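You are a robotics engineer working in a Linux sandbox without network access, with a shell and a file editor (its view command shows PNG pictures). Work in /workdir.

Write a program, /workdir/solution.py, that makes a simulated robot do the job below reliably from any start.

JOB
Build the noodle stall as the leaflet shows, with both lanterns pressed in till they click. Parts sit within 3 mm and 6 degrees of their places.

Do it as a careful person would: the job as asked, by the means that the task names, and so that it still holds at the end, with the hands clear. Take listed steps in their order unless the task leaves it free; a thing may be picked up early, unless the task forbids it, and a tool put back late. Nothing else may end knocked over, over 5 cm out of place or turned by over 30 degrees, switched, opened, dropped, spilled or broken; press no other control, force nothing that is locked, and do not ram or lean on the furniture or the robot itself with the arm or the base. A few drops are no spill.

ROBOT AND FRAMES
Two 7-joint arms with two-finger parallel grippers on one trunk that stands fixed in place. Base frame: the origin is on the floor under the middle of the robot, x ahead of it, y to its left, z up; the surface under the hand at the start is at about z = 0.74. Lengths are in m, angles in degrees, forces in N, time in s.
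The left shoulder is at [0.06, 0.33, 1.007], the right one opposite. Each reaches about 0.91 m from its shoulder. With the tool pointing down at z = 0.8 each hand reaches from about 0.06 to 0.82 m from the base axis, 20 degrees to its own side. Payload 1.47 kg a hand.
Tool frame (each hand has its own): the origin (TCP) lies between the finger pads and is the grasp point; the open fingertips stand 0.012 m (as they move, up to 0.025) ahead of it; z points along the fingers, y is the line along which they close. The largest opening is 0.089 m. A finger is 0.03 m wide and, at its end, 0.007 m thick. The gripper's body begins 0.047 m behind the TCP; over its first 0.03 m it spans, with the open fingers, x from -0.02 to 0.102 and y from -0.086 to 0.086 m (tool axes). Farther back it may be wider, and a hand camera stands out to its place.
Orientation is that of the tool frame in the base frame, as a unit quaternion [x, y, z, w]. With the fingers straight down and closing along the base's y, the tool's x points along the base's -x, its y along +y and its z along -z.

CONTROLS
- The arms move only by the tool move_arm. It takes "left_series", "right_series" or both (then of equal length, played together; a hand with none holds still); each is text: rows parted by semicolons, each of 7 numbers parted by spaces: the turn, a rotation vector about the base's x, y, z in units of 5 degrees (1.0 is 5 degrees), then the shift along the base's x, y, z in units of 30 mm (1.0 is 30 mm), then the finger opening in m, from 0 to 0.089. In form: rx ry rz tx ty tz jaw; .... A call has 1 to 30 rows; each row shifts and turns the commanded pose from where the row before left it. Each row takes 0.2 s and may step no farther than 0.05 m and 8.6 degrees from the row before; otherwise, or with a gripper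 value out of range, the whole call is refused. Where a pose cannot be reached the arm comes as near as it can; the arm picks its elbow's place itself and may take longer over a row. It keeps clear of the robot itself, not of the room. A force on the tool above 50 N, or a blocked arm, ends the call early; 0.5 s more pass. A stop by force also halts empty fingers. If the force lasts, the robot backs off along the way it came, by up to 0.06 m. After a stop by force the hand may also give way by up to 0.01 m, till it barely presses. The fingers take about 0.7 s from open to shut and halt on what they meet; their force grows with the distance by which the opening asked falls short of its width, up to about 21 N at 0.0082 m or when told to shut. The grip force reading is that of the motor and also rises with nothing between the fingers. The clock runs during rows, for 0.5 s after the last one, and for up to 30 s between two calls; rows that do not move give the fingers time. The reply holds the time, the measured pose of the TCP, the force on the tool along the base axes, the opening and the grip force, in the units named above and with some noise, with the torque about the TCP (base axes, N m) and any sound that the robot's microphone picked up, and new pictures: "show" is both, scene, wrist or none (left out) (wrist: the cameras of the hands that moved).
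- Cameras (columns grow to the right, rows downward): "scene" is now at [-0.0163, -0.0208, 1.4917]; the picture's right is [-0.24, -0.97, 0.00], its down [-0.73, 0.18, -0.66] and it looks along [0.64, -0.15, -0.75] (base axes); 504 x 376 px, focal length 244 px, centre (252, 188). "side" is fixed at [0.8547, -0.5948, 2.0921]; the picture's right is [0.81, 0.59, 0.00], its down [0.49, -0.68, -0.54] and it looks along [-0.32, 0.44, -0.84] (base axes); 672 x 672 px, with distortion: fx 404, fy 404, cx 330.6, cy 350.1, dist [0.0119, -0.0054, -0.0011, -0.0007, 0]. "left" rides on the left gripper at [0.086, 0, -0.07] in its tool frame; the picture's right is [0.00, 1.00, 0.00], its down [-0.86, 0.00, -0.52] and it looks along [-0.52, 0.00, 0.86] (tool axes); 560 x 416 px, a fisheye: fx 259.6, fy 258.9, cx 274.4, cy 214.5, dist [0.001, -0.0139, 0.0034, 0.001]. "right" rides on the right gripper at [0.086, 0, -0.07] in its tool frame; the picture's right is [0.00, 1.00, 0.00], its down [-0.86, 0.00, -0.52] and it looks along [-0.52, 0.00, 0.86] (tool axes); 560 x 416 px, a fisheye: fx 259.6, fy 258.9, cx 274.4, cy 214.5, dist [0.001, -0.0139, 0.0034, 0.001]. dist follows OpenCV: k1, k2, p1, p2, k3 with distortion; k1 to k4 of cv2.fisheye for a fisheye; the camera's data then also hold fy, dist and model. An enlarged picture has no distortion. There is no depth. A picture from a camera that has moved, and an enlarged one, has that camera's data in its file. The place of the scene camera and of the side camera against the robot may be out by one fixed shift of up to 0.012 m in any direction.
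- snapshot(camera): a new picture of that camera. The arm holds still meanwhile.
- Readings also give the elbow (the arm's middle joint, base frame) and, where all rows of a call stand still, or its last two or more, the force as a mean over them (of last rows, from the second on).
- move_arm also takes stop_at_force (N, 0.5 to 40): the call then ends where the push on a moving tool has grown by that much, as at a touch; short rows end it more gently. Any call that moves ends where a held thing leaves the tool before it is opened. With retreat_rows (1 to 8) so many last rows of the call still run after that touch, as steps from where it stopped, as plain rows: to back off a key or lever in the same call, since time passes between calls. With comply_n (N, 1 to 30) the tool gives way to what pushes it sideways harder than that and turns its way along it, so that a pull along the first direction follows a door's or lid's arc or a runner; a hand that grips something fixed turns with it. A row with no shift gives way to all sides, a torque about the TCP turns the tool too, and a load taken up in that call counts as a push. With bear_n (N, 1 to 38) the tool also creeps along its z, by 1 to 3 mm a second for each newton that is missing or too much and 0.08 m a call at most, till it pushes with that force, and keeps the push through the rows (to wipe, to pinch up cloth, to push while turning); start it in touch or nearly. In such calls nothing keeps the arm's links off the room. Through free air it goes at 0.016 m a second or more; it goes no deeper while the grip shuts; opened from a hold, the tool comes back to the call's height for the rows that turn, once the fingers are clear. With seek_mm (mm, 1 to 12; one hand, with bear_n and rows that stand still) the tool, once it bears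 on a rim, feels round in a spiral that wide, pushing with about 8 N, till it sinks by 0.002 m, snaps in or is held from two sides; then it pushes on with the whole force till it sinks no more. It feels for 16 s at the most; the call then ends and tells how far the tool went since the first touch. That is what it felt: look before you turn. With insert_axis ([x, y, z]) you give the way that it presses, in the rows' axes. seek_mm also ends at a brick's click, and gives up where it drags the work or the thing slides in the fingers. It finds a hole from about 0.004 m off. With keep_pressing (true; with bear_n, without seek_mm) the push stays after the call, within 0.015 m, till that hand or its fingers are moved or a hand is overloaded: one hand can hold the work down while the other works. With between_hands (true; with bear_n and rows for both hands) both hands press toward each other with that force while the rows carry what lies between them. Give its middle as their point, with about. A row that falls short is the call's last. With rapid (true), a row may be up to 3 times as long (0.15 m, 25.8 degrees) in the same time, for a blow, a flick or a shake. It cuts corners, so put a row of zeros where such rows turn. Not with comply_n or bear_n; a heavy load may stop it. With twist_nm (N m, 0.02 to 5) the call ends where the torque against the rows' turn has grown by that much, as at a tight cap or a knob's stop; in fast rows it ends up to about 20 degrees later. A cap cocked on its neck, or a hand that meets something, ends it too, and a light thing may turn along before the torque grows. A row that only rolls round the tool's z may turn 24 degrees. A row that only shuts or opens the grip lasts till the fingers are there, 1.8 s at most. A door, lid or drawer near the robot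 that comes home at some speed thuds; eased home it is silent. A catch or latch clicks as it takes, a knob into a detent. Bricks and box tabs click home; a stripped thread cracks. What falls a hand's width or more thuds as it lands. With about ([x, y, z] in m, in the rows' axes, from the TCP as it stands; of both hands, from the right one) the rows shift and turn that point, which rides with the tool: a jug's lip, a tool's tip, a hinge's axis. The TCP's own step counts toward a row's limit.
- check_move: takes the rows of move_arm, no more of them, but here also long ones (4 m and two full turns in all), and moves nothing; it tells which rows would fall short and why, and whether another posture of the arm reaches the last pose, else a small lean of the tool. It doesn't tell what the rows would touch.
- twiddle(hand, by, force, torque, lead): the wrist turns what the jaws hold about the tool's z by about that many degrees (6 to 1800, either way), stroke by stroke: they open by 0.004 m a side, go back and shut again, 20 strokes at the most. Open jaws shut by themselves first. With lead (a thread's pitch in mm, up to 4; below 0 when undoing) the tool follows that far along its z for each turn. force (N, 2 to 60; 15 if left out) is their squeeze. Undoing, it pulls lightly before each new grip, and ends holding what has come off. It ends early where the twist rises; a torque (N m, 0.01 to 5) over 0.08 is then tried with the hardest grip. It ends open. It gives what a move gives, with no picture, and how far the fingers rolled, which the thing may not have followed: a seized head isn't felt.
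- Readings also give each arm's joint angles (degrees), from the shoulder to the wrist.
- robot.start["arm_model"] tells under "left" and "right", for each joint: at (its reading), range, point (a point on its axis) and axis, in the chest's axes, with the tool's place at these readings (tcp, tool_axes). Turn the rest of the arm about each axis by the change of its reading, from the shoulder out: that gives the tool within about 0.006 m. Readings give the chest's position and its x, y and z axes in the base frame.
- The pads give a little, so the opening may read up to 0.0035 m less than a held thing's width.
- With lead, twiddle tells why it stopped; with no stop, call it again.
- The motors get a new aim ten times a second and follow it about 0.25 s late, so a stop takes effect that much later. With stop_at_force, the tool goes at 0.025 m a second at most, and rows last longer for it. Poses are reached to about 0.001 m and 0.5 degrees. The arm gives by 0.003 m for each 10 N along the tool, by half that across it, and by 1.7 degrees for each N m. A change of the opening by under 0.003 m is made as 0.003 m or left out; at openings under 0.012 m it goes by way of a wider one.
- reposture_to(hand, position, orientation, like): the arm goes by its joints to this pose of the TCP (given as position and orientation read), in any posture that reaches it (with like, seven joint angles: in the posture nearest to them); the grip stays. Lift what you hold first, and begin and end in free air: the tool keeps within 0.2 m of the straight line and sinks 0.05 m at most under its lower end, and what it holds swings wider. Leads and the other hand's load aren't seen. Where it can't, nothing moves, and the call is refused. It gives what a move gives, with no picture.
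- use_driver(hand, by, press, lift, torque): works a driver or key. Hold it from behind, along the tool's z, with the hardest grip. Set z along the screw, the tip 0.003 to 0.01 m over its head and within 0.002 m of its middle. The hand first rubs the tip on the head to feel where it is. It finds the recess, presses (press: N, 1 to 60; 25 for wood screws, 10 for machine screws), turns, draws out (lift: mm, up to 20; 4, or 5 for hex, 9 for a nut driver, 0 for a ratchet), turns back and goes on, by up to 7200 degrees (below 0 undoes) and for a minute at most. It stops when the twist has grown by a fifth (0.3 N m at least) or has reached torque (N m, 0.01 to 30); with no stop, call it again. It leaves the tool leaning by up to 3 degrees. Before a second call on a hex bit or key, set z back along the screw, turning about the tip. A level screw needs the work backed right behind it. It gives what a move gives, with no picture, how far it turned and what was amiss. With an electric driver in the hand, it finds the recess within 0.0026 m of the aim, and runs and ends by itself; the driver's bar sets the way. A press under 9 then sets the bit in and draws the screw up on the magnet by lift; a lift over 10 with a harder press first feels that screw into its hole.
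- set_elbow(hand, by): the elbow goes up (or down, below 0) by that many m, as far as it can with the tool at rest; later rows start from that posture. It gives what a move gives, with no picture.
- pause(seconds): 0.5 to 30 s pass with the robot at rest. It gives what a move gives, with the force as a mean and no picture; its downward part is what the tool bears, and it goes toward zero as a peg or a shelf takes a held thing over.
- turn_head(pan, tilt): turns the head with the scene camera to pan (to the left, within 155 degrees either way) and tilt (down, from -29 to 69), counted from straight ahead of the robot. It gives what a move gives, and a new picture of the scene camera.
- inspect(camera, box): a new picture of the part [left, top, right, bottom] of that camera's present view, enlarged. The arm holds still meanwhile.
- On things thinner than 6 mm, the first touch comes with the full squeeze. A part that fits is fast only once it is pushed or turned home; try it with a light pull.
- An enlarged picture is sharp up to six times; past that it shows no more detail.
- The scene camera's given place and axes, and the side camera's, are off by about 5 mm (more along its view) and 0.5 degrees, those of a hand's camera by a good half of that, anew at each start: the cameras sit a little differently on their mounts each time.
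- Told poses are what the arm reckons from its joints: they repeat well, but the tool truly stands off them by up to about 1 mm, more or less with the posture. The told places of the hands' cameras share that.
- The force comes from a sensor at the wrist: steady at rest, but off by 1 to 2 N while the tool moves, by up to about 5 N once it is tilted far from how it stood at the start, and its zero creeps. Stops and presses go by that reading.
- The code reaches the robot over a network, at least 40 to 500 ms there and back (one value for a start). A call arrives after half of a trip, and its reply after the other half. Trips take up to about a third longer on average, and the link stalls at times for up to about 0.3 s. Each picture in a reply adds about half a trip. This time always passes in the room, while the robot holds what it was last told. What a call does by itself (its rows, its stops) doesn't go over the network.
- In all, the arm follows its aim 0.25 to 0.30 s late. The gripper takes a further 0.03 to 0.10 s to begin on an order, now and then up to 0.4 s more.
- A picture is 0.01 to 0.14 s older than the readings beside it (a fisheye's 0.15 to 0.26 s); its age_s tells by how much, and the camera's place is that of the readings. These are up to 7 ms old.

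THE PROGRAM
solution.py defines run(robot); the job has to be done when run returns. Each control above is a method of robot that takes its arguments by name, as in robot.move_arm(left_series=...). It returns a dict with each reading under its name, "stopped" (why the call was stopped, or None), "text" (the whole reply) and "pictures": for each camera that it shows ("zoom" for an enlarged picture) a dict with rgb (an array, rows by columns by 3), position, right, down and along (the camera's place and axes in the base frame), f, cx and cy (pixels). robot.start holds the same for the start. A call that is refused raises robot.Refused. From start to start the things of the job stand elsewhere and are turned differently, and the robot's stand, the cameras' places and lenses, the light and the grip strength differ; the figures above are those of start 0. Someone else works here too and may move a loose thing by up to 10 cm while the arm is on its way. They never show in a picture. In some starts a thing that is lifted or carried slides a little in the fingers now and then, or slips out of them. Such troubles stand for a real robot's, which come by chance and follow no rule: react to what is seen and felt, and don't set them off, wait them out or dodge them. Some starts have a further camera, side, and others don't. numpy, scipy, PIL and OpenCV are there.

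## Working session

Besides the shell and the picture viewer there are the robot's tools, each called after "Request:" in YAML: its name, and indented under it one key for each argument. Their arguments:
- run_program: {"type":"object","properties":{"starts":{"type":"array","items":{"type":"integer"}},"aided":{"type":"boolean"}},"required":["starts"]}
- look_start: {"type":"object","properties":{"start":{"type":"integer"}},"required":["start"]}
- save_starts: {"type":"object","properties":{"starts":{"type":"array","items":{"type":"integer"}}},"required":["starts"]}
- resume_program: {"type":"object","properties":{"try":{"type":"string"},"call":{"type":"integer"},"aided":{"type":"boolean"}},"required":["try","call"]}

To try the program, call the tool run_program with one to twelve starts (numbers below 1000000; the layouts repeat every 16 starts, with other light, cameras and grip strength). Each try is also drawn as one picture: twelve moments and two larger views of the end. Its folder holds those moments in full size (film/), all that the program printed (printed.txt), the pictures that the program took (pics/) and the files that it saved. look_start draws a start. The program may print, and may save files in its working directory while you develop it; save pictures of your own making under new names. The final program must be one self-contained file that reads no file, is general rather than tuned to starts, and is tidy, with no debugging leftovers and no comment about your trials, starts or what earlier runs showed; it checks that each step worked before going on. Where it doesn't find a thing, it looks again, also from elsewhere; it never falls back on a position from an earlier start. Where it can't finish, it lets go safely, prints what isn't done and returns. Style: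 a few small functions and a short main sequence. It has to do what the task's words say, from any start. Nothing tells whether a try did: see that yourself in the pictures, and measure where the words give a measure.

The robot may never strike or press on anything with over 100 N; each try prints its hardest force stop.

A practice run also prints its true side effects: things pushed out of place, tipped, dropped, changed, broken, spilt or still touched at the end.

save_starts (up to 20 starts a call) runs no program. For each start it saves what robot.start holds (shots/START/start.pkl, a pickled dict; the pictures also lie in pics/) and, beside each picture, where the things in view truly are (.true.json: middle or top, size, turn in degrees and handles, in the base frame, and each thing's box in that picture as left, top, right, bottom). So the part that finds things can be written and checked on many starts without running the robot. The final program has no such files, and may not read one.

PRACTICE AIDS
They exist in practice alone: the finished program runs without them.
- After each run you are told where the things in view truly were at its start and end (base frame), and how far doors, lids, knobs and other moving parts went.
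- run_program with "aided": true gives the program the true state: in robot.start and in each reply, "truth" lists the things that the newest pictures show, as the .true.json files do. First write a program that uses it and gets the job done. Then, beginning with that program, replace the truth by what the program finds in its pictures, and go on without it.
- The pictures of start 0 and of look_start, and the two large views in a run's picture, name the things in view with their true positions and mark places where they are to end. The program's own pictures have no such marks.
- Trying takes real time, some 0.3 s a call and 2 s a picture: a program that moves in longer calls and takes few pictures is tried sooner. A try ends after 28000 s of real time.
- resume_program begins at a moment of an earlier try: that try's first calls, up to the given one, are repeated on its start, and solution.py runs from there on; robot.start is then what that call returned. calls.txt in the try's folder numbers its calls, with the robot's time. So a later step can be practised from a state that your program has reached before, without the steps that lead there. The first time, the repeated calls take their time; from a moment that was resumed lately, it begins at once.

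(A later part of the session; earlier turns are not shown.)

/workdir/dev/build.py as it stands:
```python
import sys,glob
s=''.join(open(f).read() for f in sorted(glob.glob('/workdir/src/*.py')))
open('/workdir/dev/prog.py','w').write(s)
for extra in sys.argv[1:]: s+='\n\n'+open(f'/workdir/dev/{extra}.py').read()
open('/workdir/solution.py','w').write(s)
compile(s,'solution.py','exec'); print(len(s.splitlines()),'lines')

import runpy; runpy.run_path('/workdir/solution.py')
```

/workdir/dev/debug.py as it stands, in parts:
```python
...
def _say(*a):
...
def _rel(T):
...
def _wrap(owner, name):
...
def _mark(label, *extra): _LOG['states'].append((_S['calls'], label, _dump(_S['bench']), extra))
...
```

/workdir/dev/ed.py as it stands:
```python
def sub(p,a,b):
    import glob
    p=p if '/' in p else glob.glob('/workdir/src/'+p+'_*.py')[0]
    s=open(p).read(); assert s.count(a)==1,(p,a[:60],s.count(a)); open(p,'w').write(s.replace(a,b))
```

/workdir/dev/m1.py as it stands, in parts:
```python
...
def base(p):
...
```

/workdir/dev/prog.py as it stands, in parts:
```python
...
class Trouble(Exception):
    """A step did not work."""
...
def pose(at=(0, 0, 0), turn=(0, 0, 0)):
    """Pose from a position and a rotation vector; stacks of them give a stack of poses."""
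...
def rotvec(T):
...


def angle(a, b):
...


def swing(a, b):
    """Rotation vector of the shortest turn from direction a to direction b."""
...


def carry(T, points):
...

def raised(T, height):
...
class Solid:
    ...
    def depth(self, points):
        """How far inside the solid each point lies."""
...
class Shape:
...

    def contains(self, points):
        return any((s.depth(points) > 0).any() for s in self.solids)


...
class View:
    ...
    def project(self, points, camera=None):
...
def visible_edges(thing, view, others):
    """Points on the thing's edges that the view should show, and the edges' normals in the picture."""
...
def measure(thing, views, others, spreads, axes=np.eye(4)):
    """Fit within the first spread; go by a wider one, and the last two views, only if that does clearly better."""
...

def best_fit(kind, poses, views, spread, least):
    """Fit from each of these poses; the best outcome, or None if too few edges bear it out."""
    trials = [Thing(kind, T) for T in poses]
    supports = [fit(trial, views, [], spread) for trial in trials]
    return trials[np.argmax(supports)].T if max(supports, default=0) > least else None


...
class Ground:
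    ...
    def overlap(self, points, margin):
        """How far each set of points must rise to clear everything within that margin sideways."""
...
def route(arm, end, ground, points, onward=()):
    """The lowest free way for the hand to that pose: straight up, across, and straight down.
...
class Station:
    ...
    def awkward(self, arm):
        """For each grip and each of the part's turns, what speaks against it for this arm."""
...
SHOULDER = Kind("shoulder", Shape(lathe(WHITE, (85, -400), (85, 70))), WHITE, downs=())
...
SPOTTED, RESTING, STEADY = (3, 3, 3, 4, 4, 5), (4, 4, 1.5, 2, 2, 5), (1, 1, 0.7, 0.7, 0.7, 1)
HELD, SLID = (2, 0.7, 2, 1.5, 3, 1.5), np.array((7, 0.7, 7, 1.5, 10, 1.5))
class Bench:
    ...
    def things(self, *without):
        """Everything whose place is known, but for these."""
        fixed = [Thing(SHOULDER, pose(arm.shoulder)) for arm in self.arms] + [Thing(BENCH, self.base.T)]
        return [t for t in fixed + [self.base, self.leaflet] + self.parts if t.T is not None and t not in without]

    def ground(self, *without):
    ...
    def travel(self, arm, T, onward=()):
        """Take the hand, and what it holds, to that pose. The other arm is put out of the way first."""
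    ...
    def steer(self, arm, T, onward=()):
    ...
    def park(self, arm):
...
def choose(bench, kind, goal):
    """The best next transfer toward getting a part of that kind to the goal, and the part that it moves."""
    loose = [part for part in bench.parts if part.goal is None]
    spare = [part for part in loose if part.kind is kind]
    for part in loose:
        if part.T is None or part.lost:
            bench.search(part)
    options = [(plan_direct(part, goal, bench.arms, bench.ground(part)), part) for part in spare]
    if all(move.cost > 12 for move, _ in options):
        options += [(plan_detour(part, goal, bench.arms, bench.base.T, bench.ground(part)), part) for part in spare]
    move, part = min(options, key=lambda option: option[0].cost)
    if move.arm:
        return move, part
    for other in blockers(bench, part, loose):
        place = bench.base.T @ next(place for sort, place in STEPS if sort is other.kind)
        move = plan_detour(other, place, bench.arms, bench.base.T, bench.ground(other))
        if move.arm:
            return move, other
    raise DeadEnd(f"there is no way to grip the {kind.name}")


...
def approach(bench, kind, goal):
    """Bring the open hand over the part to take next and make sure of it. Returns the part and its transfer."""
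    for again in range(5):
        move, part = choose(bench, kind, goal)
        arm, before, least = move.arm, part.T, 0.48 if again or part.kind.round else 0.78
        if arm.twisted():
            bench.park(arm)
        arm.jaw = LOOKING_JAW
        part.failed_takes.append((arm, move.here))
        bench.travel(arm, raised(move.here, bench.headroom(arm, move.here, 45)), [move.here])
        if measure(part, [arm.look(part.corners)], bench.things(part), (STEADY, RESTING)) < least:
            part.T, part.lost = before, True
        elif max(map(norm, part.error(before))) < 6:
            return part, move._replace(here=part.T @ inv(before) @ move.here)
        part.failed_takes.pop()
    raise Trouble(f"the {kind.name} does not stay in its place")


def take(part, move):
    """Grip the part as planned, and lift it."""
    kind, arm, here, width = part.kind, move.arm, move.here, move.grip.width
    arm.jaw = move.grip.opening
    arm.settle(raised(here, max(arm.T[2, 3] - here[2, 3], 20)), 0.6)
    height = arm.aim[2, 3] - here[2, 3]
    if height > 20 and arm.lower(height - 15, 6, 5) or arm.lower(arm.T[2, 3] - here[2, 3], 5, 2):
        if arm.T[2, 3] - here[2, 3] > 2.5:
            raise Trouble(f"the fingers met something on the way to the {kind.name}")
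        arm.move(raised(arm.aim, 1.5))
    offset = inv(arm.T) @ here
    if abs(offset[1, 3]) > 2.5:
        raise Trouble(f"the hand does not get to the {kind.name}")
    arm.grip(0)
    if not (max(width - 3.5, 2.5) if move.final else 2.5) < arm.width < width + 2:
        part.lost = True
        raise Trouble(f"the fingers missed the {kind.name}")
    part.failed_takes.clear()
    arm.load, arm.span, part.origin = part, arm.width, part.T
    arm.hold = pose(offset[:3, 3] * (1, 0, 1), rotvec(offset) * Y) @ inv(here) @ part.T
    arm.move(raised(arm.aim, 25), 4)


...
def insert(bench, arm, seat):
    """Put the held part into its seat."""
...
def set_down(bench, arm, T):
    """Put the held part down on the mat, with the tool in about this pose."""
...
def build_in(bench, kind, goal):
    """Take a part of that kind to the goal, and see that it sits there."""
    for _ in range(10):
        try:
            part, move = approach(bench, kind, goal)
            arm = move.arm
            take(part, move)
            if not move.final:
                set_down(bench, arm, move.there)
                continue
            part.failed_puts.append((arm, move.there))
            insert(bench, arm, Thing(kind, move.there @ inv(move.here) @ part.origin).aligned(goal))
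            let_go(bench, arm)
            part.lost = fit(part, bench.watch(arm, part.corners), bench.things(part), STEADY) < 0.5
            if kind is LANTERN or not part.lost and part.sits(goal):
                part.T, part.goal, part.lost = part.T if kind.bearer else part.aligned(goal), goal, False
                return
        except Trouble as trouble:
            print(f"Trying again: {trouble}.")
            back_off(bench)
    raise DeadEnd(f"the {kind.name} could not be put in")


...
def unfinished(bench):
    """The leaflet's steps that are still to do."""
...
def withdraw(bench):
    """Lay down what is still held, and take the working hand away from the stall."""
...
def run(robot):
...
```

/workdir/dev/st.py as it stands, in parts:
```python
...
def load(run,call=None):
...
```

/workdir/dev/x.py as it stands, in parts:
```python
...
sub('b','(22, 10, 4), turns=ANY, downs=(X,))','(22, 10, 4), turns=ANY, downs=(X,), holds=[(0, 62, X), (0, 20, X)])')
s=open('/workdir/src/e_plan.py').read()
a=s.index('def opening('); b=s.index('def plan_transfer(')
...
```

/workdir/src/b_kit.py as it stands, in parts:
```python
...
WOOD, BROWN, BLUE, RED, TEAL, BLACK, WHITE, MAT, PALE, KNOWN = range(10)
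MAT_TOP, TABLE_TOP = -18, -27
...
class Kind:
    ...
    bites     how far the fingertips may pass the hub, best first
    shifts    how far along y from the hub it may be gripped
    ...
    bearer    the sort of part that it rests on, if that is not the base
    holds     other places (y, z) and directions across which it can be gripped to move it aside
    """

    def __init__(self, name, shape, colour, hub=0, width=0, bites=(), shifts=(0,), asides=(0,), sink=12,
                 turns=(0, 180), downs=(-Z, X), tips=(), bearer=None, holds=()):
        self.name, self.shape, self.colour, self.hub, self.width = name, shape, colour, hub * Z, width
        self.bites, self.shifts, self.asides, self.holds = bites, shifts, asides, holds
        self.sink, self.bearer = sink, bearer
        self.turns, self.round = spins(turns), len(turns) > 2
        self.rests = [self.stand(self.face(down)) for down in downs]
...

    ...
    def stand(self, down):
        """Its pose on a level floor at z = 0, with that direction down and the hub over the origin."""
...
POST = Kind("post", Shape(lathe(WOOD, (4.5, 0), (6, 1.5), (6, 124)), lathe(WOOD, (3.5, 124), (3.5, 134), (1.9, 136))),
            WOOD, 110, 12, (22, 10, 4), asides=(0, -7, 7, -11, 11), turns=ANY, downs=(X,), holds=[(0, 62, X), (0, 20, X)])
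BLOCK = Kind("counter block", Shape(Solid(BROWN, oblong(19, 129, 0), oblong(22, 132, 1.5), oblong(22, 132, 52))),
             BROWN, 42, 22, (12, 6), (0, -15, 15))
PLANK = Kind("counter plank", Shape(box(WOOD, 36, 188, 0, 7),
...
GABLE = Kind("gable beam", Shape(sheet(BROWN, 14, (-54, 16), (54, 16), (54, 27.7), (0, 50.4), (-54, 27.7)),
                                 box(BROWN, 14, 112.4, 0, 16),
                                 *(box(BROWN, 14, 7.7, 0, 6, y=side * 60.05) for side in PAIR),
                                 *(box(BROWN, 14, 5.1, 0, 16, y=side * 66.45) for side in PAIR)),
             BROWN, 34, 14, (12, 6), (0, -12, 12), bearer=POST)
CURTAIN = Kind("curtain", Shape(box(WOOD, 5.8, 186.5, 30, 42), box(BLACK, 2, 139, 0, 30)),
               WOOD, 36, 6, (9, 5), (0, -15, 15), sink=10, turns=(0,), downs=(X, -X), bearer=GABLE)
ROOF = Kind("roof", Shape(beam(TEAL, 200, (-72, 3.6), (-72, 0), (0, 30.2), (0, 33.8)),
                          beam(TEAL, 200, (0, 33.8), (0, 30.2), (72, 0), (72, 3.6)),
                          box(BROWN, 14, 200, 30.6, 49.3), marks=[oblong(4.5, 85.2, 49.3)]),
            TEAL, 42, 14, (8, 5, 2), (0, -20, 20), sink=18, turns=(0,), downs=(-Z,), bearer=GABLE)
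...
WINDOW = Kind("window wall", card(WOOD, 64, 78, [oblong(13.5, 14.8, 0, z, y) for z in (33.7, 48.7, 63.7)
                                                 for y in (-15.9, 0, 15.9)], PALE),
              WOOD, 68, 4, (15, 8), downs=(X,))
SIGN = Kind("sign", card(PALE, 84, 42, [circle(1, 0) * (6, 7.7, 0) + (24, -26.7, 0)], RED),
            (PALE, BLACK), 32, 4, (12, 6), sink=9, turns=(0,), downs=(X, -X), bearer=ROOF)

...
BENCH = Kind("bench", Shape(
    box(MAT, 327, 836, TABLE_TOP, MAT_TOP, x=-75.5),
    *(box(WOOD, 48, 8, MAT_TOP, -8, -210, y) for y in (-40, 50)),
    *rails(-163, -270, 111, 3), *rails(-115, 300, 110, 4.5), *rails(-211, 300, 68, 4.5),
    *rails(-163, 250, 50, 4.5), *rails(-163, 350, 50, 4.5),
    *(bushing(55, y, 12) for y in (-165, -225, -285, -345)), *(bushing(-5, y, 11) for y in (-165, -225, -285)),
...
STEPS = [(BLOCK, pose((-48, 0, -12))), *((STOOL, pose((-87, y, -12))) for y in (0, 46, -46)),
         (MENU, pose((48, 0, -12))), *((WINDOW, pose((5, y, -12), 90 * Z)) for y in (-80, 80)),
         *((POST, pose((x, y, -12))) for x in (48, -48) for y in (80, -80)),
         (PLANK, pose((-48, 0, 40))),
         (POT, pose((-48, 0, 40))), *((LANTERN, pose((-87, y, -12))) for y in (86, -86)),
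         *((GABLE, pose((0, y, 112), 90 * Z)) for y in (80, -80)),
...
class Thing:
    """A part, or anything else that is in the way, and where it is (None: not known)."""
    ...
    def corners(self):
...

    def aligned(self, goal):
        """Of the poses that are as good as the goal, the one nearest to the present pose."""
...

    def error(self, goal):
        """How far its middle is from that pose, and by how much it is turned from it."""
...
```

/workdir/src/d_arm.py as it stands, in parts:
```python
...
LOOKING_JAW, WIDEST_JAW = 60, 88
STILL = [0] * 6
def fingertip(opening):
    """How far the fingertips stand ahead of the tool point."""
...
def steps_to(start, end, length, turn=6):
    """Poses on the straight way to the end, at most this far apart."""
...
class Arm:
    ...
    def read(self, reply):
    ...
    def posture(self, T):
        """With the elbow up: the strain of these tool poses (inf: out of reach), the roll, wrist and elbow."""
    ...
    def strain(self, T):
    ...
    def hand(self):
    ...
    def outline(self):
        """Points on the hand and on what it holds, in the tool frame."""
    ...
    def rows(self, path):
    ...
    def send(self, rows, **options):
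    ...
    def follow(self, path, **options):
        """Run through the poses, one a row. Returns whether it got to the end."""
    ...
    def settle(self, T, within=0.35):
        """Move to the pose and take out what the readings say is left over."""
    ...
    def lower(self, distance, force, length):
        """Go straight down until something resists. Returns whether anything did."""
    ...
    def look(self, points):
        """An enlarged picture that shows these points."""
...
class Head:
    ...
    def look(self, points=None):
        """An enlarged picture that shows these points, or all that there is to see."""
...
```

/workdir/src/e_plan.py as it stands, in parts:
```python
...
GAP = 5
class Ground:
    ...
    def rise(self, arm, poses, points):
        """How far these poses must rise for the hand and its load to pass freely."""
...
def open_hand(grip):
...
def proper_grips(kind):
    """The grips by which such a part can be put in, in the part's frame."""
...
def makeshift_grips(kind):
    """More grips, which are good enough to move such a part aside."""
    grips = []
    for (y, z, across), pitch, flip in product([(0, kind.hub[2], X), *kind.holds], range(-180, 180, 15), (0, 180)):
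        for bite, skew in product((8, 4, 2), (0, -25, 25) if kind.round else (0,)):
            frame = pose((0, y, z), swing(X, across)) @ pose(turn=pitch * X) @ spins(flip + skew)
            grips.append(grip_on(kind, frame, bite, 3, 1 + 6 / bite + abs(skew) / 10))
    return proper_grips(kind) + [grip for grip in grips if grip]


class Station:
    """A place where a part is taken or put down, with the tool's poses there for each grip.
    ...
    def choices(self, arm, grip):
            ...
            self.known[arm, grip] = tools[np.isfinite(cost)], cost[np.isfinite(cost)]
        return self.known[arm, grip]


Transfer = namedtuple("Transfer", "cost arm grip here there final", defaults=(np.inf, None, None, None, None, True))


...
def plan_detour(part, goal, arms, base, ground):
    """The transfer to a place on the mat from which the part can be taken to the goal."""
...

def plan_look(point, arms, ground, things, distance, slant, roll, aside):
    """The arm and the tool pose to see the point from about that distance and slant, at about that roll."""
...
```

View /workdir/v.png

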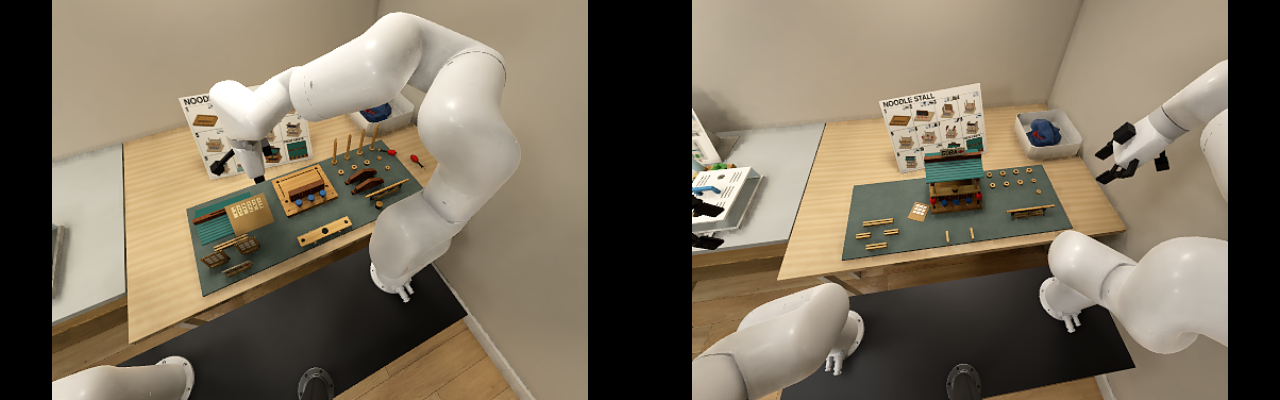

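```bash
cd /workdir; cp -r src dev/src_ctx7; cd dev; python3 - <<'E'
from ed import sub
# kit
sub('b','''    holds     other places (y, z) and directions across which it can be gripped to move it aside
    """
''','''    holds     other places (y, z) and directions across which it can be gripped to move it aside or hand it over
    twin      whether only the bevels at its foot tell it from itself upside down
    """
''')
sub('b','''tips=(), bearer=None, holds=()):''','''tips=(), bearer=None, holds=(), twin=False):''')
sub('b','''        self.sink, self.bearer = sink, bearer
''','''        self.sink, self.bearer, self.twin = sink, bearer, twin
''')
sub('b','''             BROWN, 42, 22, (12, 6), (0, -15, 15))''','''             BROWN, 42, 22, (12, 6), (0, -15, 15), holds=list(product((-50, 50), [26], (X, Z))), twin=True)''')
sub('b','''             BROWN, 34, 14, (12, 6), (0, -12, 12), bearer=POST)''','''             BROWN, 34, 14, (12, 6), (0, -12, 12), bearer=POST, holds=[(-44, 16, Z), (44, 16, Z)])''')
sub('b','''sink=10, turns=(0,), downs=(X, -X), bearer=GABLE)''','''sink=10, turns=(0,), downs=(X, -X), bearer=GABLE,
               holds=[(-88, 36, Z), (88, 36, Z)])''')
sub('b','''              WOOD, 68, 4, (15, 8), downs=(X,))''','''              WOOD, 68, 4, (15, 8), downs=(X,), holds=[(0, 18, Y), (0, 30, Y)], twin=True)''')
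sub('b','''(PALE, BLACK), 32, 4, (12, 6), sink=9, turns=(0,), downs=(X, -X), bearer=ROOF)''','''(PALE, BLACK), 32, 4, (12, 6), (0, -18, 18), sink=9, turns=(0,), downs=(X,), bearer=ROOF,
            holds=[(-34, 21, Z), (34, 21, Z)], twin=True)''')
sub('a','''    def contains(self, points):
        return any((s.depth(points) > 0).any() for s in self.solids)''','''    def contains(self, points, margin=0):
        return any((s.depth(points) > -margin).any() for s in self.solids)''')
# planning
sub('e','''    """More grips, which are good enough to move such a part aside."""''','''    """More grips, which are good enough to move such a part aside or hand it over."""''')
sub('e','''        for bite, skew in product((8, 4, 2), (0, -25, 25) if kind.round else (0,)):''','''        for bite, skew in product((8, 4, 2), (0, -25, 25)) if kind.round else product((8, 4, 2, 0, -1.5), [0]):''')
sub('e','''1 + 6 / bite + abs(skew) / 10))''','''1 + 6 / max(bite, 1.5) + abs(skew) / 10))''')
sub('e','''Transfer = namedtuple("Transfer", "cost arm grip here there final", defaults=(np.inf, None, None, None, None, True))
''','''    def options(self, arm):
        """For each grip that the arm can take here: its cost, the grip and the tool pose."""
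        choices = [(grip, *self.choices(arm, i)) for i, grip in enumerate(self.grips)]
        return [(grip.cost + costs.min(), grip, tools[costs.argmin()]) for grip, tools, costs in choices if len(tools)]


# An arm takes a part from here to there. If that is not its final place, relay may be the other arm's transfer from there.
Transfer = namedtuple("Transfer", "cost arm grip here there final relay", defaults=(np.inf, *[None] * 4, True, None))
''')
s=open('/workdir/src/e_plan.py').read().replace('''        return self.known[arm, grip]


    def options''','''        return self.known[arm, grip]

    def options''')
open('/workdir/src/e_plan.py','w').write(s)
sub('e','''def plan_look(''','''def hands_apart(one, other):
    """Whether each of two hands can come to its grip on a part, and leave, while the other is there."""
    backs = pose(np.outer((0, -25, -50), Z))
    return not any(open_hand(a).shape.contains(carry(inv(a.pose) @ b.pose @ backs, open_hand(b).shape.outline), 6)
                   for a, b in ((one, other), (other, one)))


def plan_handover(part, goal, arms, ground):
    """The transfer that holds the part out in the air, for the other hand to take it to the goal."""
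    kind, best = part.kind, Transfer()
    start = Station(kind, part.T, makeshift_grips(kind), ground, part.failed_takes)
    end = Station(kind, goal, proper_grips(kind), ground, part.failed_puts)
    meetings = pose((400, 0, ground.level + 310), Rotation.random(3000, 0).as_rotvec(degrees=True)) @ pose(-kind.hub)

    def effort(arm, grip):
        tools = meetings @ grip.pose
        return arm.strain(tools) + (angle(tools[:, :3, 2], (100, -arm.shoulder[1], -300)) / 30) ** 2

    for giver, taker in (arms, arms[::-1]):
        pairs = [(20 + a[0] + b[0], *a[1:], *b[1:]) for a, b in product(start.options(giver), end.options(taker))]
        for cost, edgewise, here, proper, there in sorted(pairs, key=first)[:400]:
            edgewise = edgewise._replace(pose=inv(part.T) @ here)
            if cost + 1 < best.cost and hands_apart(edgewise, proper):
                costs = cost + effort(giver, edgewise) + effort(taker, proper)
                T = meetings[costs.argmin()]
                relay = Transfer(0, taker, proper, T @ proper.pose, there)
                best = min(best, Transfer(costs.min(), giver, edgewise, here, T @ edgewise.pose, False, relay), key=first)
    return best


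def plan_look(''')
# bench
sub('f','''        fixed = [Thing(SHOULDER, pose(arm.shoulder)) for arm in self.arms] + [Thing(BENCH, self.base.T)]
''','''        fixed = [Thing(SHOULDER, pose(arm.shoulder)) for arm in self.arms] + [Thing(BENCH, self.base.T)]
        fixed += [arm.hand() for arm in self.arms if arm.load and arm.load not in without]
''')
# job
sub('g','''        options += [(plan_detour(part, goal, bench.arms, bench.base.T, bench.ground(part)), part) for part in spare]
''','''        options += [(plan_detour(part, goal, bench.arms, bench.base.T, bench.ground(part)), part) for part in spare]
    if all(move.cost > 35 for move, _ in options) and not kind.round:
        options += [(plan_handover(part, goal, bench.arms, bench.ground(part)), part) for part in spare]
''')
sub('g','''        if measure(part, [arm.look(part.corners)], bench.things(part), (STEADY, RESTING)) < least:
            part.T, part.lost = before, True
        elif max(map(norm, part.error(before))) < 6:
''','''        view = arm.look(part.corners)
        if measure(part, [view], bench.things(part), (STEADY, RESTING)) < least:
            part.T, part.lost = before, True
        elif part.kind.twin and part.origin is not None and upside_down(part, view, bench.things(part)):
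            part.T = part.overturned()
        elif max(map(norm, part.error(before))) < 6:
''')
sub('b','''    def aligned(self, goal):''','''    def overturned(self):
        return self.T @ pose(self.shape.corners[:, 2].max() * Z, 180 * Y)

    def aligned(self, goal):''')
sub('c','''def best_fit(''','''def upside_down(thing, view, others):
    """Whether the edges that tell its foot from its top show more plainly the other way up."""
    edges = [visible_edges(Thing(thing.kind, T), view, others) for T in (thing.T, thing.overturned())]
    pixels, strengths = [view.project(points) for points, _ in edges], []
    for own, other, (_, normals) in zip(pixels, pixels[::-1], edges):
        telling = norm(own[:, None] - other, axis=2).min(1) > 3
        contrast = view.contrast(own, normals, 1).max(1)[telling]
        strengths.append(np.sum(contrast / (contrast + 6)) / (len(contrast) + 1))
    return strengths[1] > strengths[0] + 0.05


def best_fit(''')
sub('g','''    arm.jaw = move.grip.opening
    arm.settle(raised(here, max(arm.T[2, 3] - here[2, 3], 20)), 0.6)
    height = arm.aim[2, 3] - here[2, 3]
    if height > 20 and arm.lower(height - 15, 6, 5) or arm.lower(arm.T[2, 3] - here[2, 3], 5, 2):
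        if arm.T[2, 3] - here[2, 3] > 2.5:
            raise Trouble(f"the fingers met something on the way to the {kind.name}")
        arm.move(raised(arm.aim, 1.5))
    offset = inv(arm.T) @ here
    if abs(offset[1, 3]) > 2.5:
        raise Trouble(f"the hand does not get to the {kind.name}")
    arm.grip(0)
    if not (max(width - 3.5, 2.5) if move.final else 2.5) < arm.width < width + 2:
        part.lost = True
        raise Trouble(f"the fingers missed the {kind.name}")
    part.failed_takes.clear()
    arm.load, arm.span, part.origin = part, arm.width, part.T
    arm.hold = pose(offset[:3, 3] * (1, 0, 1), rotvec(offset) * Y) @ inv(here) @ part.T
    arm.move(raised(arm.aim, 25), 4)
''','''    if move.relay and abs(here[2, 1]) < 0.05:
        here = pose(here[:3, 3], swing(here[:3, 1], here[:3, 1] * (1, 1, 0))) @ pose(turn=rotvec(here))
    arm.jaw = move.grip.opening
    arm.settle(raised(here, max(arm.T[2, 3] - here[2, 3], 20)), 0.6)
    height, floor = arm.aim[2, 3] - here[2, 3], here[2, 3] - (7 if move.relay else 0)
    if height > 20 and arm.lower(height - 15, 6, 5) or arm.lower(arm.T[2, 3] - floor, 5, 2):
        if arm.T[2, 3] - here[2, 3] > 2.5:
            raise Trouble(f"the fingers met something on the way to the {kind.name}")
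        arm.move(raised(arm.aim, max(1.5, fingertip(width) - fingertip(arm.jaw) + 0.5)))
    clasp(part, move._replace(here=here))
    part.origin = part.T
    part.failed_takes.clear()
    arm.move(raised(arm.aim, 25), 4)


def clasp(part, move):
    """Shut the hand, which has come to its pose round the part, and see that it has hold of it."""
    arm, width, offset = move.arm, move.grip.width, inv(move.arm.T) @ move.here
    if abs(offset[1, 3]) > 2.5:
        raise Trouble(f"the hand does not get to the {part.kind.name}")
    arm.grip(0)
    if not (max(width - 3.5, 2.5) if move.final else 2.5) < arm.width < width + 2:
        part.lost = True
        raise Trouble(f"the fingers missed the {part.kind.name}")
    arm.load, arm.span = part, arm.width
    arm.hold = pose(offset[:3, 3] * (1, 0, 1), rotvec(offset) * Y) @ inv(move.here) @ part.T


def hand_over(bench, move):
    """Hold the part out, and let the other hand take it."""
    giver, taker, grip, part = move.arm, move.relay.arm, move.relay.grip, move.arm.load
    bench.travel(giver, move.there)
    taker.jaw, ground = LOOKING_JAW, bench.ground()
    waits = part.T @ grip.pose @ pose(np.outer(range(-60, -200, -20), Z))
    if not bench.steer(taker, waits[np.argmax(ground.rise(taker, waits, taker.outline()) < 0)], [move.relay.here]):
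        raise Trouble(f"the {taker.side} hand cannot come to the other")
    try:
        taker.move(waits[0])
        views = [arm.look(part.corners) for arm in (giver, taker)]
        for view, count in zip(views, (1, 2)):
            view.screens = [giver.hand(), taker.hand()]
            support = measure(part, [view], [], (HELD, SLID * (1, 1, 1, 1, 2, 1))[:3 - count], giver.T)
        if support < 0.4:
            raise Trouble(f"the {part.kind.name} is not to be seen in the hand")
        giver.hold, T, taker.jaw = inv(giver.T) @ part.T, part.T @ grip.pose, grip.opening + 6
        taker.settle(T @ pose(-30 * Z), 0.6)
        if not taker.follow(steps_to(taker.aim, taker.aim @ pose(30 * Z), 3), stop_at_force=4):
            raise Trouble(f"the fingers met something on the way to the {part.kind.name}")
        clasp(part, move.relay._replace(here=T))
        giver.load, part.origin = None, pose((*carry(part.origin, part.kind.hub)[:2], bench.floor(None)), rotvec(move.relay.there @ taker.hold))
    finally:
        holder, free = (taker, giver) if taker.load else (giver, taker)
        free.grip(min(free.width + 2 * GAP, WIDEST_JAW))
        free.move(free.aim @ pose(-90 * Z), 8)
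        bench.park(free)
        bench.busy = holder
''')
sub('g','''            part, move = approach(bench, kind, goal)
            arm = move.arm
            take(part, move)
            if not move.final:
                set_down(bench, arm, move.there)
                continue
            part.failed_puts.append((arm, move.there))
            insert(bench, arm, Thing(kind, move.there @ inv(move.here) @ part.origin).aligned(goal))
''','''            part, move = approach(bench, kind, goal)
            take(part, move)
            if move.relay:
                hand_over(bench, move)
                move = move.relay
            arm = move.arm
            if not move.final:
                set_down(bench, arm, move.there)
                continue
            part.failed_puts.append((arm, move.there))
            insert(bench, arm, Thing(kind, move.there @ arm.hold).aligned(goal))
''')
E
python3 build.py; cat > t40.py <<'E'
from st import *
import time
np.set_printoptions(precision=1,suppress=True,linewidth=200)
L=pickle.load(open('/workdir/runs/026_start24/log.pkl','rb'))
print([(s[0],s[1]) for s in L['states'] if s[1]=='step'])
steps=[s[0] for s in L['states'] if s[1]=='step']
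for idx,kind,at,down in [(5,WINDOW,(-130,160),X),(0,BLOCK,(-150,-130),X),(0,BLOCK,(-150,-130),Z),(15,GABLE,(-150,-150),X),(17,CURTAIN,(-150,-170),X),(17,CURTAIN,(-150,-170),-X),(19,SIGN,(-150,170),X)]:
  for yaw in (10,100,220):
    b,_,_=load('026_start24',steps[idx])
    part=[p for p in b.parts if p.kind is kind and p.goal is None][0]
    part.T=b.base.T@pose((*at,MAT_TOP),yaw*Z)@kind.stand(down)
    goal=b.base.T@STEPS[idx][1]
    t=time.time(); m=plan_handover(part,goal,b.arms,b.ground(part))
    if not m.arm: print(kind.name,yaw,'none',f'{time.time()-t:.1f}s'); continue
    r=m.relay
    print(kind.name,yaw,f'{time.time()-t:.1f}s cost {m.cost:.1f}',m.arm.side,'A',m.grip.pose[:3,3],m.grip.pose[:3,2],m.grip.width,'B',r.grip.pose[:3,3],r.grip.pose[:3,2],'axes',m.there[:3,2],r.here[:3,2],'rolls',round(m.arm.posture(m.there)[1]),round(r.arm.posture(r.here)[1]))
E
python3 t40.py
```

```text
1649 lines
[(80, 'step'), (113, 'step'), (150, 'step'), (184, 'step'), (220, 'step'), (252, 'step'), (289, 'step'), (325, 'step'), (360, 'step'), (398, 'step'), (436, 'step'), (474, 'step'), (505, 'step'), (534, 'step'), (571, 'step'), (605, 'step'), (654, 'step'), (683, 'step'), (723, 'step'), (755, 'step')]
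window wall 10 2.5s cost 27.0 left A [-21.6  -0.   30. ] [ 1. -0. -0.] 64 B [-0.   0.  77.7] [ 0. -0. -1.] axes [ 0.2 -0.8 -0.6] [ 0.1  0.6 -0.8] rolls 111 2
window wall 100 1.1s cost 26.6 left A [-21.6   0.   30. ] [ 1. -0. -0.] 64 B [-0.   0.  77.7] [ 0. -0. -1.] axes [ 0.2 -0.8 -0.6] [ 0.1  0.6 -0.8] rolls -69 2
window wall 220 0.9s cost 26.7 left A [-21.6  -0.   30. ] [ 1. -0. -0.] 64 B [-0.   0.  77.7] [ 0. -0. -1.] axes [ 0.2 -0.8 -0.6] [ 0.1  0.6 -0.8] rolls -69 2
counter block 10 none 3.0s
counter block 100 1.6s cost 24.4 left A [-17.8  54.8  26. ] [ 1.  -0.3 -0. ] 52 B [-0.   0.  55.1] [ 0. -0. -1.] axes [ 0.2 -0.7 -0.7] [ 0.   0.7 -0.7] rolls 1 -24
counter block 220 none 1.8s
counter block 10 11.0s cost 27.5 right A [  0.  -50.    4.9] [0. 0. 1.] 22 B [-0.  -4.5 54.3] [-0.   0.3 -0.9] axes [-0.1  1.  -0.1] [ 0.  -1.  -0.2] rolls -113 114
counter block 100 11.1s cost 25.6 right A [  0.  -39.5   7.8] [-0.  -0.5  0.9] 22 B [ 0.   4.5 54.3] [ 0.  -0.3 -0.9] axes [-0.   0.9 -0.4] [ 0.  -0.9 -0.5] rolls -126 110
counter block 220 4.5s cost 26.8 left A [ 0.  64.9 11.1] [ 0.  -0.7  0.7] 22 B [-0.   2.3 54.9] [ 0.  -0.2 -1. ] axes [ 0.  -0.8 -0.6] [ 0.1  0.9 -0.4] rolls -78 -122
gable beam 10 4.2s cost 30.0 right A [-24.7 -37.4  19.5] [ 1.  -0.3 -0. ] 39 B [ 0.  16.5 46.3] [ 0.  -0.3 -0.9] axes [ 0.1  0.8 -0.5] [ 0.3 -0.5 -0.8] rolls -17 129
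gable beam 100 1.4s cost 29.9 left A [-24.9  50.7  18.5] [ 1.  -0.3 -0. ] 37 B [-0.  -2.3 46.9] [ 0.   0.2 -1. ] axes [ 0.2 -0.9 -0.4] [ 0.2  0.5 -0.8] rolls -153 -3
gable beam 220 1.0s cost 28.0 left A [-24.9 -50.7  18.6] [ 1.   0.3 -0. ] 37 B [-0.   0.  47.1] [ 0. -0. -1.] axes [ 0.2 -0.7 -0.7] [ 0.1  0.7 -0.7] rolls -6 6
curtain 10 2.0s cost 31.3 right A [-26.5 -88.   36. ] [ 1.  0. -0.] 12 B [ 0.1  2.7 51.5] [-0.  -0.2 -1. ] axes [ 0.2  0.5 -0.8] [ 0.2 -0.8 -0.5] rolls 14 29
curtain 100 0.8s cost 28.1 left A [-26.5  88.   36. ] [ 1.  0. -0.] 12 B [-0.1  0.  51.8] [ 0. -0. -1.] axes [ 0.2 -0.8 -0.6] [ 0.1  0.6 -0.8] rolls 16 2
curtain 220 1.2s cost 25.4 left A [-26.5 -88.   36. ] [ 1.  0. -0.] 12 B [-0.1  0.  51.8] [ 0. -0. -1.] axes [-0.1 -0.7 -0.7] [ 0.1  0.7 -0.7] rolls -5 6
curtain 10 1.2s cost 31.6 right A [ 26.5 -88.   36. ] [-1. -0.  0.] 12 B [-0.1  2.7 51.5] [ 0.  -0.2 -1. ] axes [-0.1  0.8 -0.5] [ 0.  -0.5 -0.8] rolls -20 -22
curtain 100 1.3s cost 28.7 left A [26.5 88.  36. ] [-1. -0.  0.] 12 B [ 0.1 -0.  51.8] [-0.  0. -1.] axes [-0.1 -0.8 -0.6] [ 0.2  0.6 -0.8] rolls 19 28
curtain 220 1.1s cost 26.3 right A [26.5 88.  36. ] [-1. -0.  0.] 12 B [-0.1  2.7 51.5] [ 0.  -0.2 -1. ] axes [ 0.2  0.7 -0.7] [ 0.1 -0.8 -0.7] rolls -6 12
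sign 10 2.1s cost 28.9 left A [-25.3 -34.   21. ] [ 1.  0. -0.] 42 B [-0.  18.  44.7] [ 0. -0. -1.] axes [ 0.1 -0.5 -0.8] [-0.1  0.8 -0.6] rolls 152 -21
sign 100 1.7s cost 29.5 left A [-25.3  34.   21. ] [ 1.  0. -0.] 42 B [ -0.  -20.2  44.5] [-0.   0.2 -1. ] axes [ 0.1 -0.5 -0.8] [ 0.1  0.8 -0.5] rolls -19 159
sign 220 1.5s cost 33.5 left A [-25.3  34.   21. ] [ 1.  0. -0.] 42 B [  0.  -20.2  44.5] [ 0.   0.2 -1. ] axes [ 0.2 -0.4 -0.9] [-0.   0.9 -0.5] rolls 144 -30
```

```bash
cd /workdir/dev; cat > dropper.py <<'E'
# DEVELOPMENT ONLY: lets go of parts on purpose. _DROPS: kind name -> list of (share of the way, tilt about tool x)
@_wrap(Bench, 'travel')
def _(old, s, arm, T, onward=()):
    todo = _DROPS.get(arm.load.kind.name) if arm.load and onward else None
    if not todo: return old(s, arm, T, onward)
    share, tilt = todo.pop(0)
    if share is None: return old(s, arm, T, onward)
    path = route(arm, T, s.ground(arm.load), arm.outline(), onward); n = int(len(path) * share)
    arm.follow(path[:n - 2])
    if tilt: arm.move(raised(arm.aim @ pose(turn=tilt * X), 15)); path = [arm.aim] * (n + 3)
    arm.jaw = 40; arm.send(arm.rows(path[n - 2:n + 2])); arm.send([STILL] * 3)
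    part, arm.load, arm.aim, arm.jaw = arm.load, None, arm.T, 0; part.lost = True; _S['troubles'] = _S.get('troubles', 0) - 1
    _say('  DROPPED', _rel(part.T))
    raise Trouble('let go on purpose')
@_wrap(_G, 'upside_down')
def _(old, *a):
    r = old(*a); _say('  upside_down', r, a[1].n); return r
@_wrap(_G, 'hand_over')
def _(old, b, move):
    _mark('handover'); _say('  HANDOVER', move.arm.side, move.grip.pose[:3, 3], '->', move.relay.grip.pose[:3, 3]); return old(b, move)
def _go(b, label, extra):
    for kind, goal in unfinished(b)[:_COUNT]: build_in(b, kind, goal)
    withdraw(b)
E
cat > drop.py <<'E'
# drop.py RUN CALL COUNT DROPS
import sys,subprocess
open('/workdir/dev/_d.py','w').write(f'_COUNT={sys.argv[3]}\n_DROPS={sys.argv[4]}\n'+open('/workdir/dev/dropper.py').read())
subprocess.run(['python3','/workdir/dev/resume.py',sys.argv[1],sys.argv[2],'_d'],check=True)
E
python3 - <<'E'
from ed import sub
sub('b','holds=list(product((-50, 50), [26], (X, Z)))','holds=list(product((-58, 58), [26], (X, Z)))')
E
python3 drop.py 026_start24 252 2 "{'window wall':[(0.45,0),(None,0),(0.55,0)]}"
```

```text
1851 lines
026_start24 252 step
```

Request:
resume_program:
  try: "026_start24"
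  call: 252

```text
start 24: the program ran to its end; ended at 473 s after 56 calls; force stops 0; side effects: none; picture: runs/027_start24/film.png
truly, at the start (base frame, m): stall post middle [0.68, -0.272, 0.817], turned -90.0 degrees; stall post middle [0.68, -0.332, 0.817], turned -90.0 degrees; stall post middle [0.68, -0.392, 0.817], turned -90.0 degrees; stall post middle [0.68, -0.452, 0.817], turned -90.0 degrees; peg stool middle [0.698, -0.237, 0.77], turned 154.0 degrees; peg stool middle [0.808, -0.376, 0.761], turned -135.0 degrees; peg stool middle [0.534, -0.479, 0.77], turned -4.0 degrees; menu wall middle [0.51, 0.193, 0.803], turned -90.0 degrees; window wall middle [0.462, 0.243, 0.788], turned -90.0 degrees; window wall middle [0.462, 0.143, 0.788], turned -90.0 degrees; counter block middle [0.474, -0.102, 0.775], turned -90.0 degrees; counter plank middle [0.415, -0.102, 0.762], turned -90.0 degrees; noodle pot middle [0.414, -0.324, 0.764], turned -139.0 degrees; gable beam middle [0.565, -0.332, 0.774], turned 0.0 degrees; gable beam middle [0.495, -0.263, 0.774], turned 4.0 degrees; shop curtain middle [0.462, -0.377, 0.77], turned -90.0 degrees
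truly, at the end (base frame, m): stall post middle [0.68, -0.272, 0.817], turned -90.0 degrees; stall post middle [0.68, -0.332, 0.817], turned -90.0 degrees; stall post middle [0.68, -0.392, 0.817], turned -90.0 degrees; stall post middle [0.68, -0.452, 0.817], turned -90.0 degrees; peg stool middle [0.538, -0.061, 0.776], turned -178.0 degrees; peg stool middle [0.538, -0.153, 0.776], turned 67.0 degrees; peg stool middle [0.538, -0.107, 0.776], turned 48.0 degrees; menu wall middle [0.674, -0.107, 0.809], turned -90.0 degrees; window wall middle [0.63, -0.187, 0.794], turned -180.0 degrees; window wall middle [0.463, 0.079, 0.751], turned -111.0 degrees; counter block middle [0.577, -0.107, 0.781], turned -90.0 degrees; counter plank middle [0.415, -0.102, 0.762], turned -90.0 degrees; noodle pot middle [0.414, -0.324, 0.764], turned -139.0 degrees; gable beam middle [0.565, -0.332, 0.774], turned 0.0 degrees; gable beam middle [0.495, -0.263, 0.774], turned 4.0 degrees; shop curtain middle [0.462, -0.377, 0.77], turned -90.0 degrees
Trying again: let go on purpose.
DEADEND there is no way to grip the window wall
ENDED there is no way to grip the window wall
```

```bash
cd /workdir/runs; cut -c1-200 027_start24/debug.txt; cd ../dev; cat rep.py | head -40
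```

```text
[0|252] STEP window wall [  5. -80. -12.] tilt 0.0 yaw 90.0
[403|254]       off by [ 1.58 -0.48 -1.64] [24.2, 38.8, 33.9, 84.9, -22.4, 62.7, -27.6]
[403|255]   fit#0 window wall [0] 0.81 moved [-0.1 -0.2 -0.6] [ 0.5 -0.1  0.1]
[403|255]   fit#1 window wall [0] 0.85 moved [-0.  -0.3 -1.3] [ 0.  0. -0.]
[412|261]     shut right 3.8 [-163.2  248.9   57.8] tilt 0.7 yaw 90.2 roll -27 f [ 1.  -0.7 -0.3]
[420|266]   DROPPED [-83.9  94.8  61.7] tilt 0.2 yaw -42.4
[420|266]   TROUBLE let go on purpose
[426|271]   find#0 window wall 1 [-198.2  200.   -16.7] tilt 89.4 yaw -7.2
[432|274]   fit#2 window wall [2] 0.92 moved [ 0.2 -0.8 -1. ] [ 0.7  0.1 -0.2]
[432|274]   fit#3 window wall [2] 0.92 moved [ 0.  -0.5 -0.7] [ 0.4 -0.   0. ]
[440|278]     shut right 3.8 [-162.6  346.8   57.3] tilt 10.7 yaw 90.0 roll -26 f [-0.1 -0.8 -0.2]
[448|281]       joints right [  3.  16.  14. 102.  -8.  53.  20.]
[448|285]   fit#7 window wall [3, 4, 5, 6] 0.76 moved [ 1.2  0.5 -0.3] [-0.3  0.8  0.1]
[448|285]   fit#9 window wall [5, 6] 0.96 moved [ 1.3  0.5 -0.2] [ 0.5  1.4 -0.6]
[448|285]   fit#11 window wall [5, 6] 0.96 moved [ 1.3  0.5 -0.2] [ 0.5  1.4 -0.6]
[448|285]   sight foot [ -0.34  -0.03 122.12] rot [-0.43  0.77  0.18] | seat 
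[456|287]     lower 94.7 F6: went 95.0 hit False f [ 0.  -0.9 -0.4] [  4.4 -79.9  15.2] tilt 0.6 yaw -89.8
[456|291]   fit#16 window wall [7, 8, 9, 10] 0.82 moved [-0.6 -0.3 -0.3] [ 0.1  0.4 -0.1]
[456|291]   sight foot [-1.19  0.18 26.83] rot [-0.28  0.69  0.1 ] | seat 
[466|296]     lower 21.0 F6: went 16.2 hit True f [-0.3 -0.8  0.1] [  4.4 -80.2 -12. ] tilt 0.1 yaw -89.9
[466|300]   sight foot [-0.25  0.05  0.12] rot [0.32 0.   0.32] | seat 
[472|308]   DONE window wall foot [-0.64  0.22  0.04] rot [0.07 0.17 0.13]
[472|308] STEP window wall [  5.  80. -12.] tilt 0.0 yaw 90.0
[472|308]   DEADEND there is no way to grip the window wall
[472|308] end 555s real
import sys,glob,pickle,time,re; sys.path.insert(0,'/workdir/dev')
import prog as P; from prog import *; from show import *
from PIL import Image
np.set_printoptions(precision=2,suppress=True,linewidth=200)
PL=[(465,-152),(365,-52),(415,-2),(315,-52),(415,-152),(265,-202),(365,-152),(415,-102),(415,-102),(365,-102),(265,-202),(365,-202),(365,-152),(415,-152),(315,-102),(415,-52)]
KINDS={k.name:k for k in vars(P).values() if isinstance(k,Kind)}; KINDS['base']=BASE
class R: pass
class Run:
    def __init__(s,name):
        s.dir=sorted(glob.glob(f'/workdir/runs/*{name}'))[-1]; s.log=pickle.load(open(s.dir+'/log.pkl','rb')); s.start=int(s.dir.split('start')[-1])
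        s.files=sorted(glob.glob(s.dir+'/pics/*zoom.png'),key=lambda f:int(re.findall(r'(\d+)_zoom',f)[0])); s.v={v['picture']['n']:v for v in s.log['views']}; s.files=s.files[len(s.files)-len(s.v):]
        s.true=pose((*(np.array(PL[s.start%16])+(210.2,-4.7)),767))
    def view(s,n,corr=None):
        v=s.v[n]; p=dict(v['picture'],rgb=np.array(Image.open(s.files[n]).convert('RGB')))
        w=v['width'][0] if v['width'] else 60
        return View(p,v['camera'] if 'camera' in v else camera_pose(p)@v['correction'],[Thing(gripper(w,w),v['tool'])] if v['tool'] is not None else [])
    def things(s,L): return [Thing(KINDS[n],T) for n,T in L]
    def fit(s,i):
        f=s.log['fits'][i]; views=[s.view(n) for n in f['views']]
        for v,c in zip(views,f['cams']): v.T=c
        return f,Thing(KINDS[f['kind']],f['T0']),views,s.things(f['others'])
```

```bash
cd /workdir/dev; cat > t41.py <<'E'
from st import *
np.set_printoptions(precision=1,suppress=True,linewidth=200)
b,_,_=load(sys.argv[1],int(sys.argv[2]))
kind,goal=unfinished(b)[0]
part=[p for p in b.parts if p.kind is kind and p.goal is None][0]
print(inv(b.base.T)@part.T, carry(inv(b.base.T),part.corners)[:,2])
g=b.ground(part); st=Station(kind,part.T,makeshift_grips(kind),g)
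for arm in b.arms:
    aw=st.awkward(arm); print(arm.side,np.isfinite(aw).any(1).sum(),len(st.options(arm)))
    for i in np.where(np.isfinite(aw).any(1))[0][:40]:
        for j in np.where(np.isfinite(aw[i]))[0]:
            T=st.tools[i,j]; pts=carry(T,open_hand(st.grips[i]).shape.outline)
            if angle(T[:3,2],-Z)<5: print(i,j,round(aw[i,j],1),st.grips[i].width,carry(inv(b.base.T),T[:3,3]),round(g.overlap(pts,2),1),round(pts[:,2].min()-b.floor(None),1))
print(plan_handover(part,goal,b.arms,g).cost)
E
python3 t41.py 027_start24 308
```

```text
[[   0.     0.4    0.9 -198.2]
 [  -0.     0.9   -0.4  200. ]
 [  -1.     0.     0.   -16.7]
 [   0.     0.     0.     1. ]] [-14.7 -14.6 -14.6 -13.8 -13.9 -14.7 -18.7 -18.6 -18.6 -17.8 -17.9 -18.7]
right 356 0
left 116 0
268 0 10.5 64 [-181.6  193.5   -4.4] 18.7 -6.0
269 0 10.4 64 [-181.6  193.5   -0.4] 14.7 -2.0
270 0 10.3 64 [-181.6  193.5    1.6] 12.7 -0.0
271 0 10.3 64 [-181.6  193.5    3.6] 10.7 2.0
272 0 10.2 64 [-181.7  193.5    5.1] 9.2 3.5
273 0 1.4 64 [-181.6  193.5   -4.4] 18.7 -6.0
274 0 1.3 64 [-181.6  193.5   -0.4] 14.7 -2.0
275 0 1.2 64 [-181.6  193.5    1.6] 12.7 -0.0
276 0 1.2 64 [-181.6  193.5    3.6] 10.7 2.0
277 0 1.1 64 [-181.7  193.5    5.1] 9.2 3.5
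inf
```

```bash
cd /workdir/dev; python3 - <<'E'
from ed import sub
sub('b','''WOOD, 68, 4, (15, 8), downs=(X,), holds=[(0, 18, Y), (0, 30, Y)], twin=True)''','''WOOD, 68, 4, (15, 8), (0, -22, 22), downs=(X,), twin=True,
              holds=[(0, 10, Y), (0, 30, Y), (-22, 39, Z), (22, 39, Z)])''')
sub('b','''holds=[(-34, 21, Z), (34, 21, Z)], twin=True)''','''holds=[(-34, 21, Z), (34, 21, Z), (0, 10, Y)], twin=True)''')
sub('g','''    if move.relay and abs(here[2, 1]) < 0.05:''','''    flat = not kind.round and abs(part.T[2, 0]) > 0.9
    if flat and abs(here[2, 1]) < 0.05:''')
sub('g','''(7 if move.relay else 0)''','''(7 if flat else 0)''')
E
python3 t41.py 027_start24 308 | tail -1; python3 drop.py 027_start24 308 1 "{}"; head -3 ../runs/027_start24/calls.txt; tail -2 ../runs/027_start24/calls.txt
```

```text
29.975907652243876
1853 lines
027_start24 308 step
1 0.1 s inspect
2 0.4 s inspect
3 2.2 s move_arm
307 472.9 s inspect
308 473.1 s inspect
```

Request:
resume_program:
  try: "027_start24"
  call: 308

```text
start 24: the program ran to its end; ended at 588 s after 70 calls; force stops 0; side effects: none; picture: runs/028_start24/film.png
truly, at the start (base frame, m): stall post middle [0.68, -0.272, 0.817], turned -90.0 degrees; stall post middle [0.68, -0.332, 0.817], turned -90.0 degrees; stall post middle [0.68, -0.392, 0.817], turned -90.0 degrees; stall post middle [0.68, -0.452, 0.817], turned -90.0 degrees; peg stool middle [0.698, -0.237, 0.77], turned 154.0 degrees; peg stool middle [0.808, -0.376, 0.761], turned -135.0 degrees; peg stool middle [0.534, -0.479, 0.77], turned -4.0 degrees; menu wall middle [0.51, 0.193, 0.803], turned -90.0 degrees; window wall middle [0.462, 0.243, 0.788], turned -90.0 degrees; window wall middle [0.462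, 0.143, 0.788], turned -90.0 degrees; counter block middle [0.474, -0.102, 0.775], turned -90.0 degrees; counter plank middle [0.415, -0.102, 0.762], turned -90.0 degrees; noodle pot middle [0.414, -0.324, 0.764], turned -139.0 degrees; gable beam middle [0.565, -0.332, 0.774], turned 0.0 degrees; gable beam middle [0.495, -0.263, 0.774], turned 4.0 degrees; shop curtain middle [0.462, -0.377, 0.77], turned -90.0 degrees
truly, at the end (base frame, m): stall post middle [0.68, -0.272, 0.817], turned -90.0 degrees; stall post middle [0.68, -0.332, 0.817], turned -90.0 degrees; stall post middle [0.68, -0.392, 0.817], turned -90.0 degrees; stall post middle [0.68, -0.452, 0.817], turned -90.0 degrees; peg stool middle [0.538, -0.061, 0.776], turned -178.0 degrees; peg stool middle [0.538, -0.153, 0.776], turned 67.0 degrees; peg stool middle [0.538, -0.107, 0.776], turned 48.0 degrees; menu wall middle [0.674, -0.107, 0.809], turned -90.0 degrees; window wall middle [0.63, -0.187, 0.794], turned -180.0 degrees; window wall middle [0.63, -0.027, 0.794], turned -180.0 degrees; counter block middle [0.577, -0.107, 0.781], turned -90.0 degrees; counter plank middle [0.415, -0.102, 0.762], turned -90.0 degrees; noodle pot middle [0.414, -0.324, 0.764], turned -139.0 degrees; gable beam middle [0.565, -0.332, 0.774], turned 0.0 degrees; gable beam middle [0.495, -0.263, 0.774], turned 4.0 degrees; shop curtain middle [0.462, -0.377, 0.77], turned -90.0 degrees
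```

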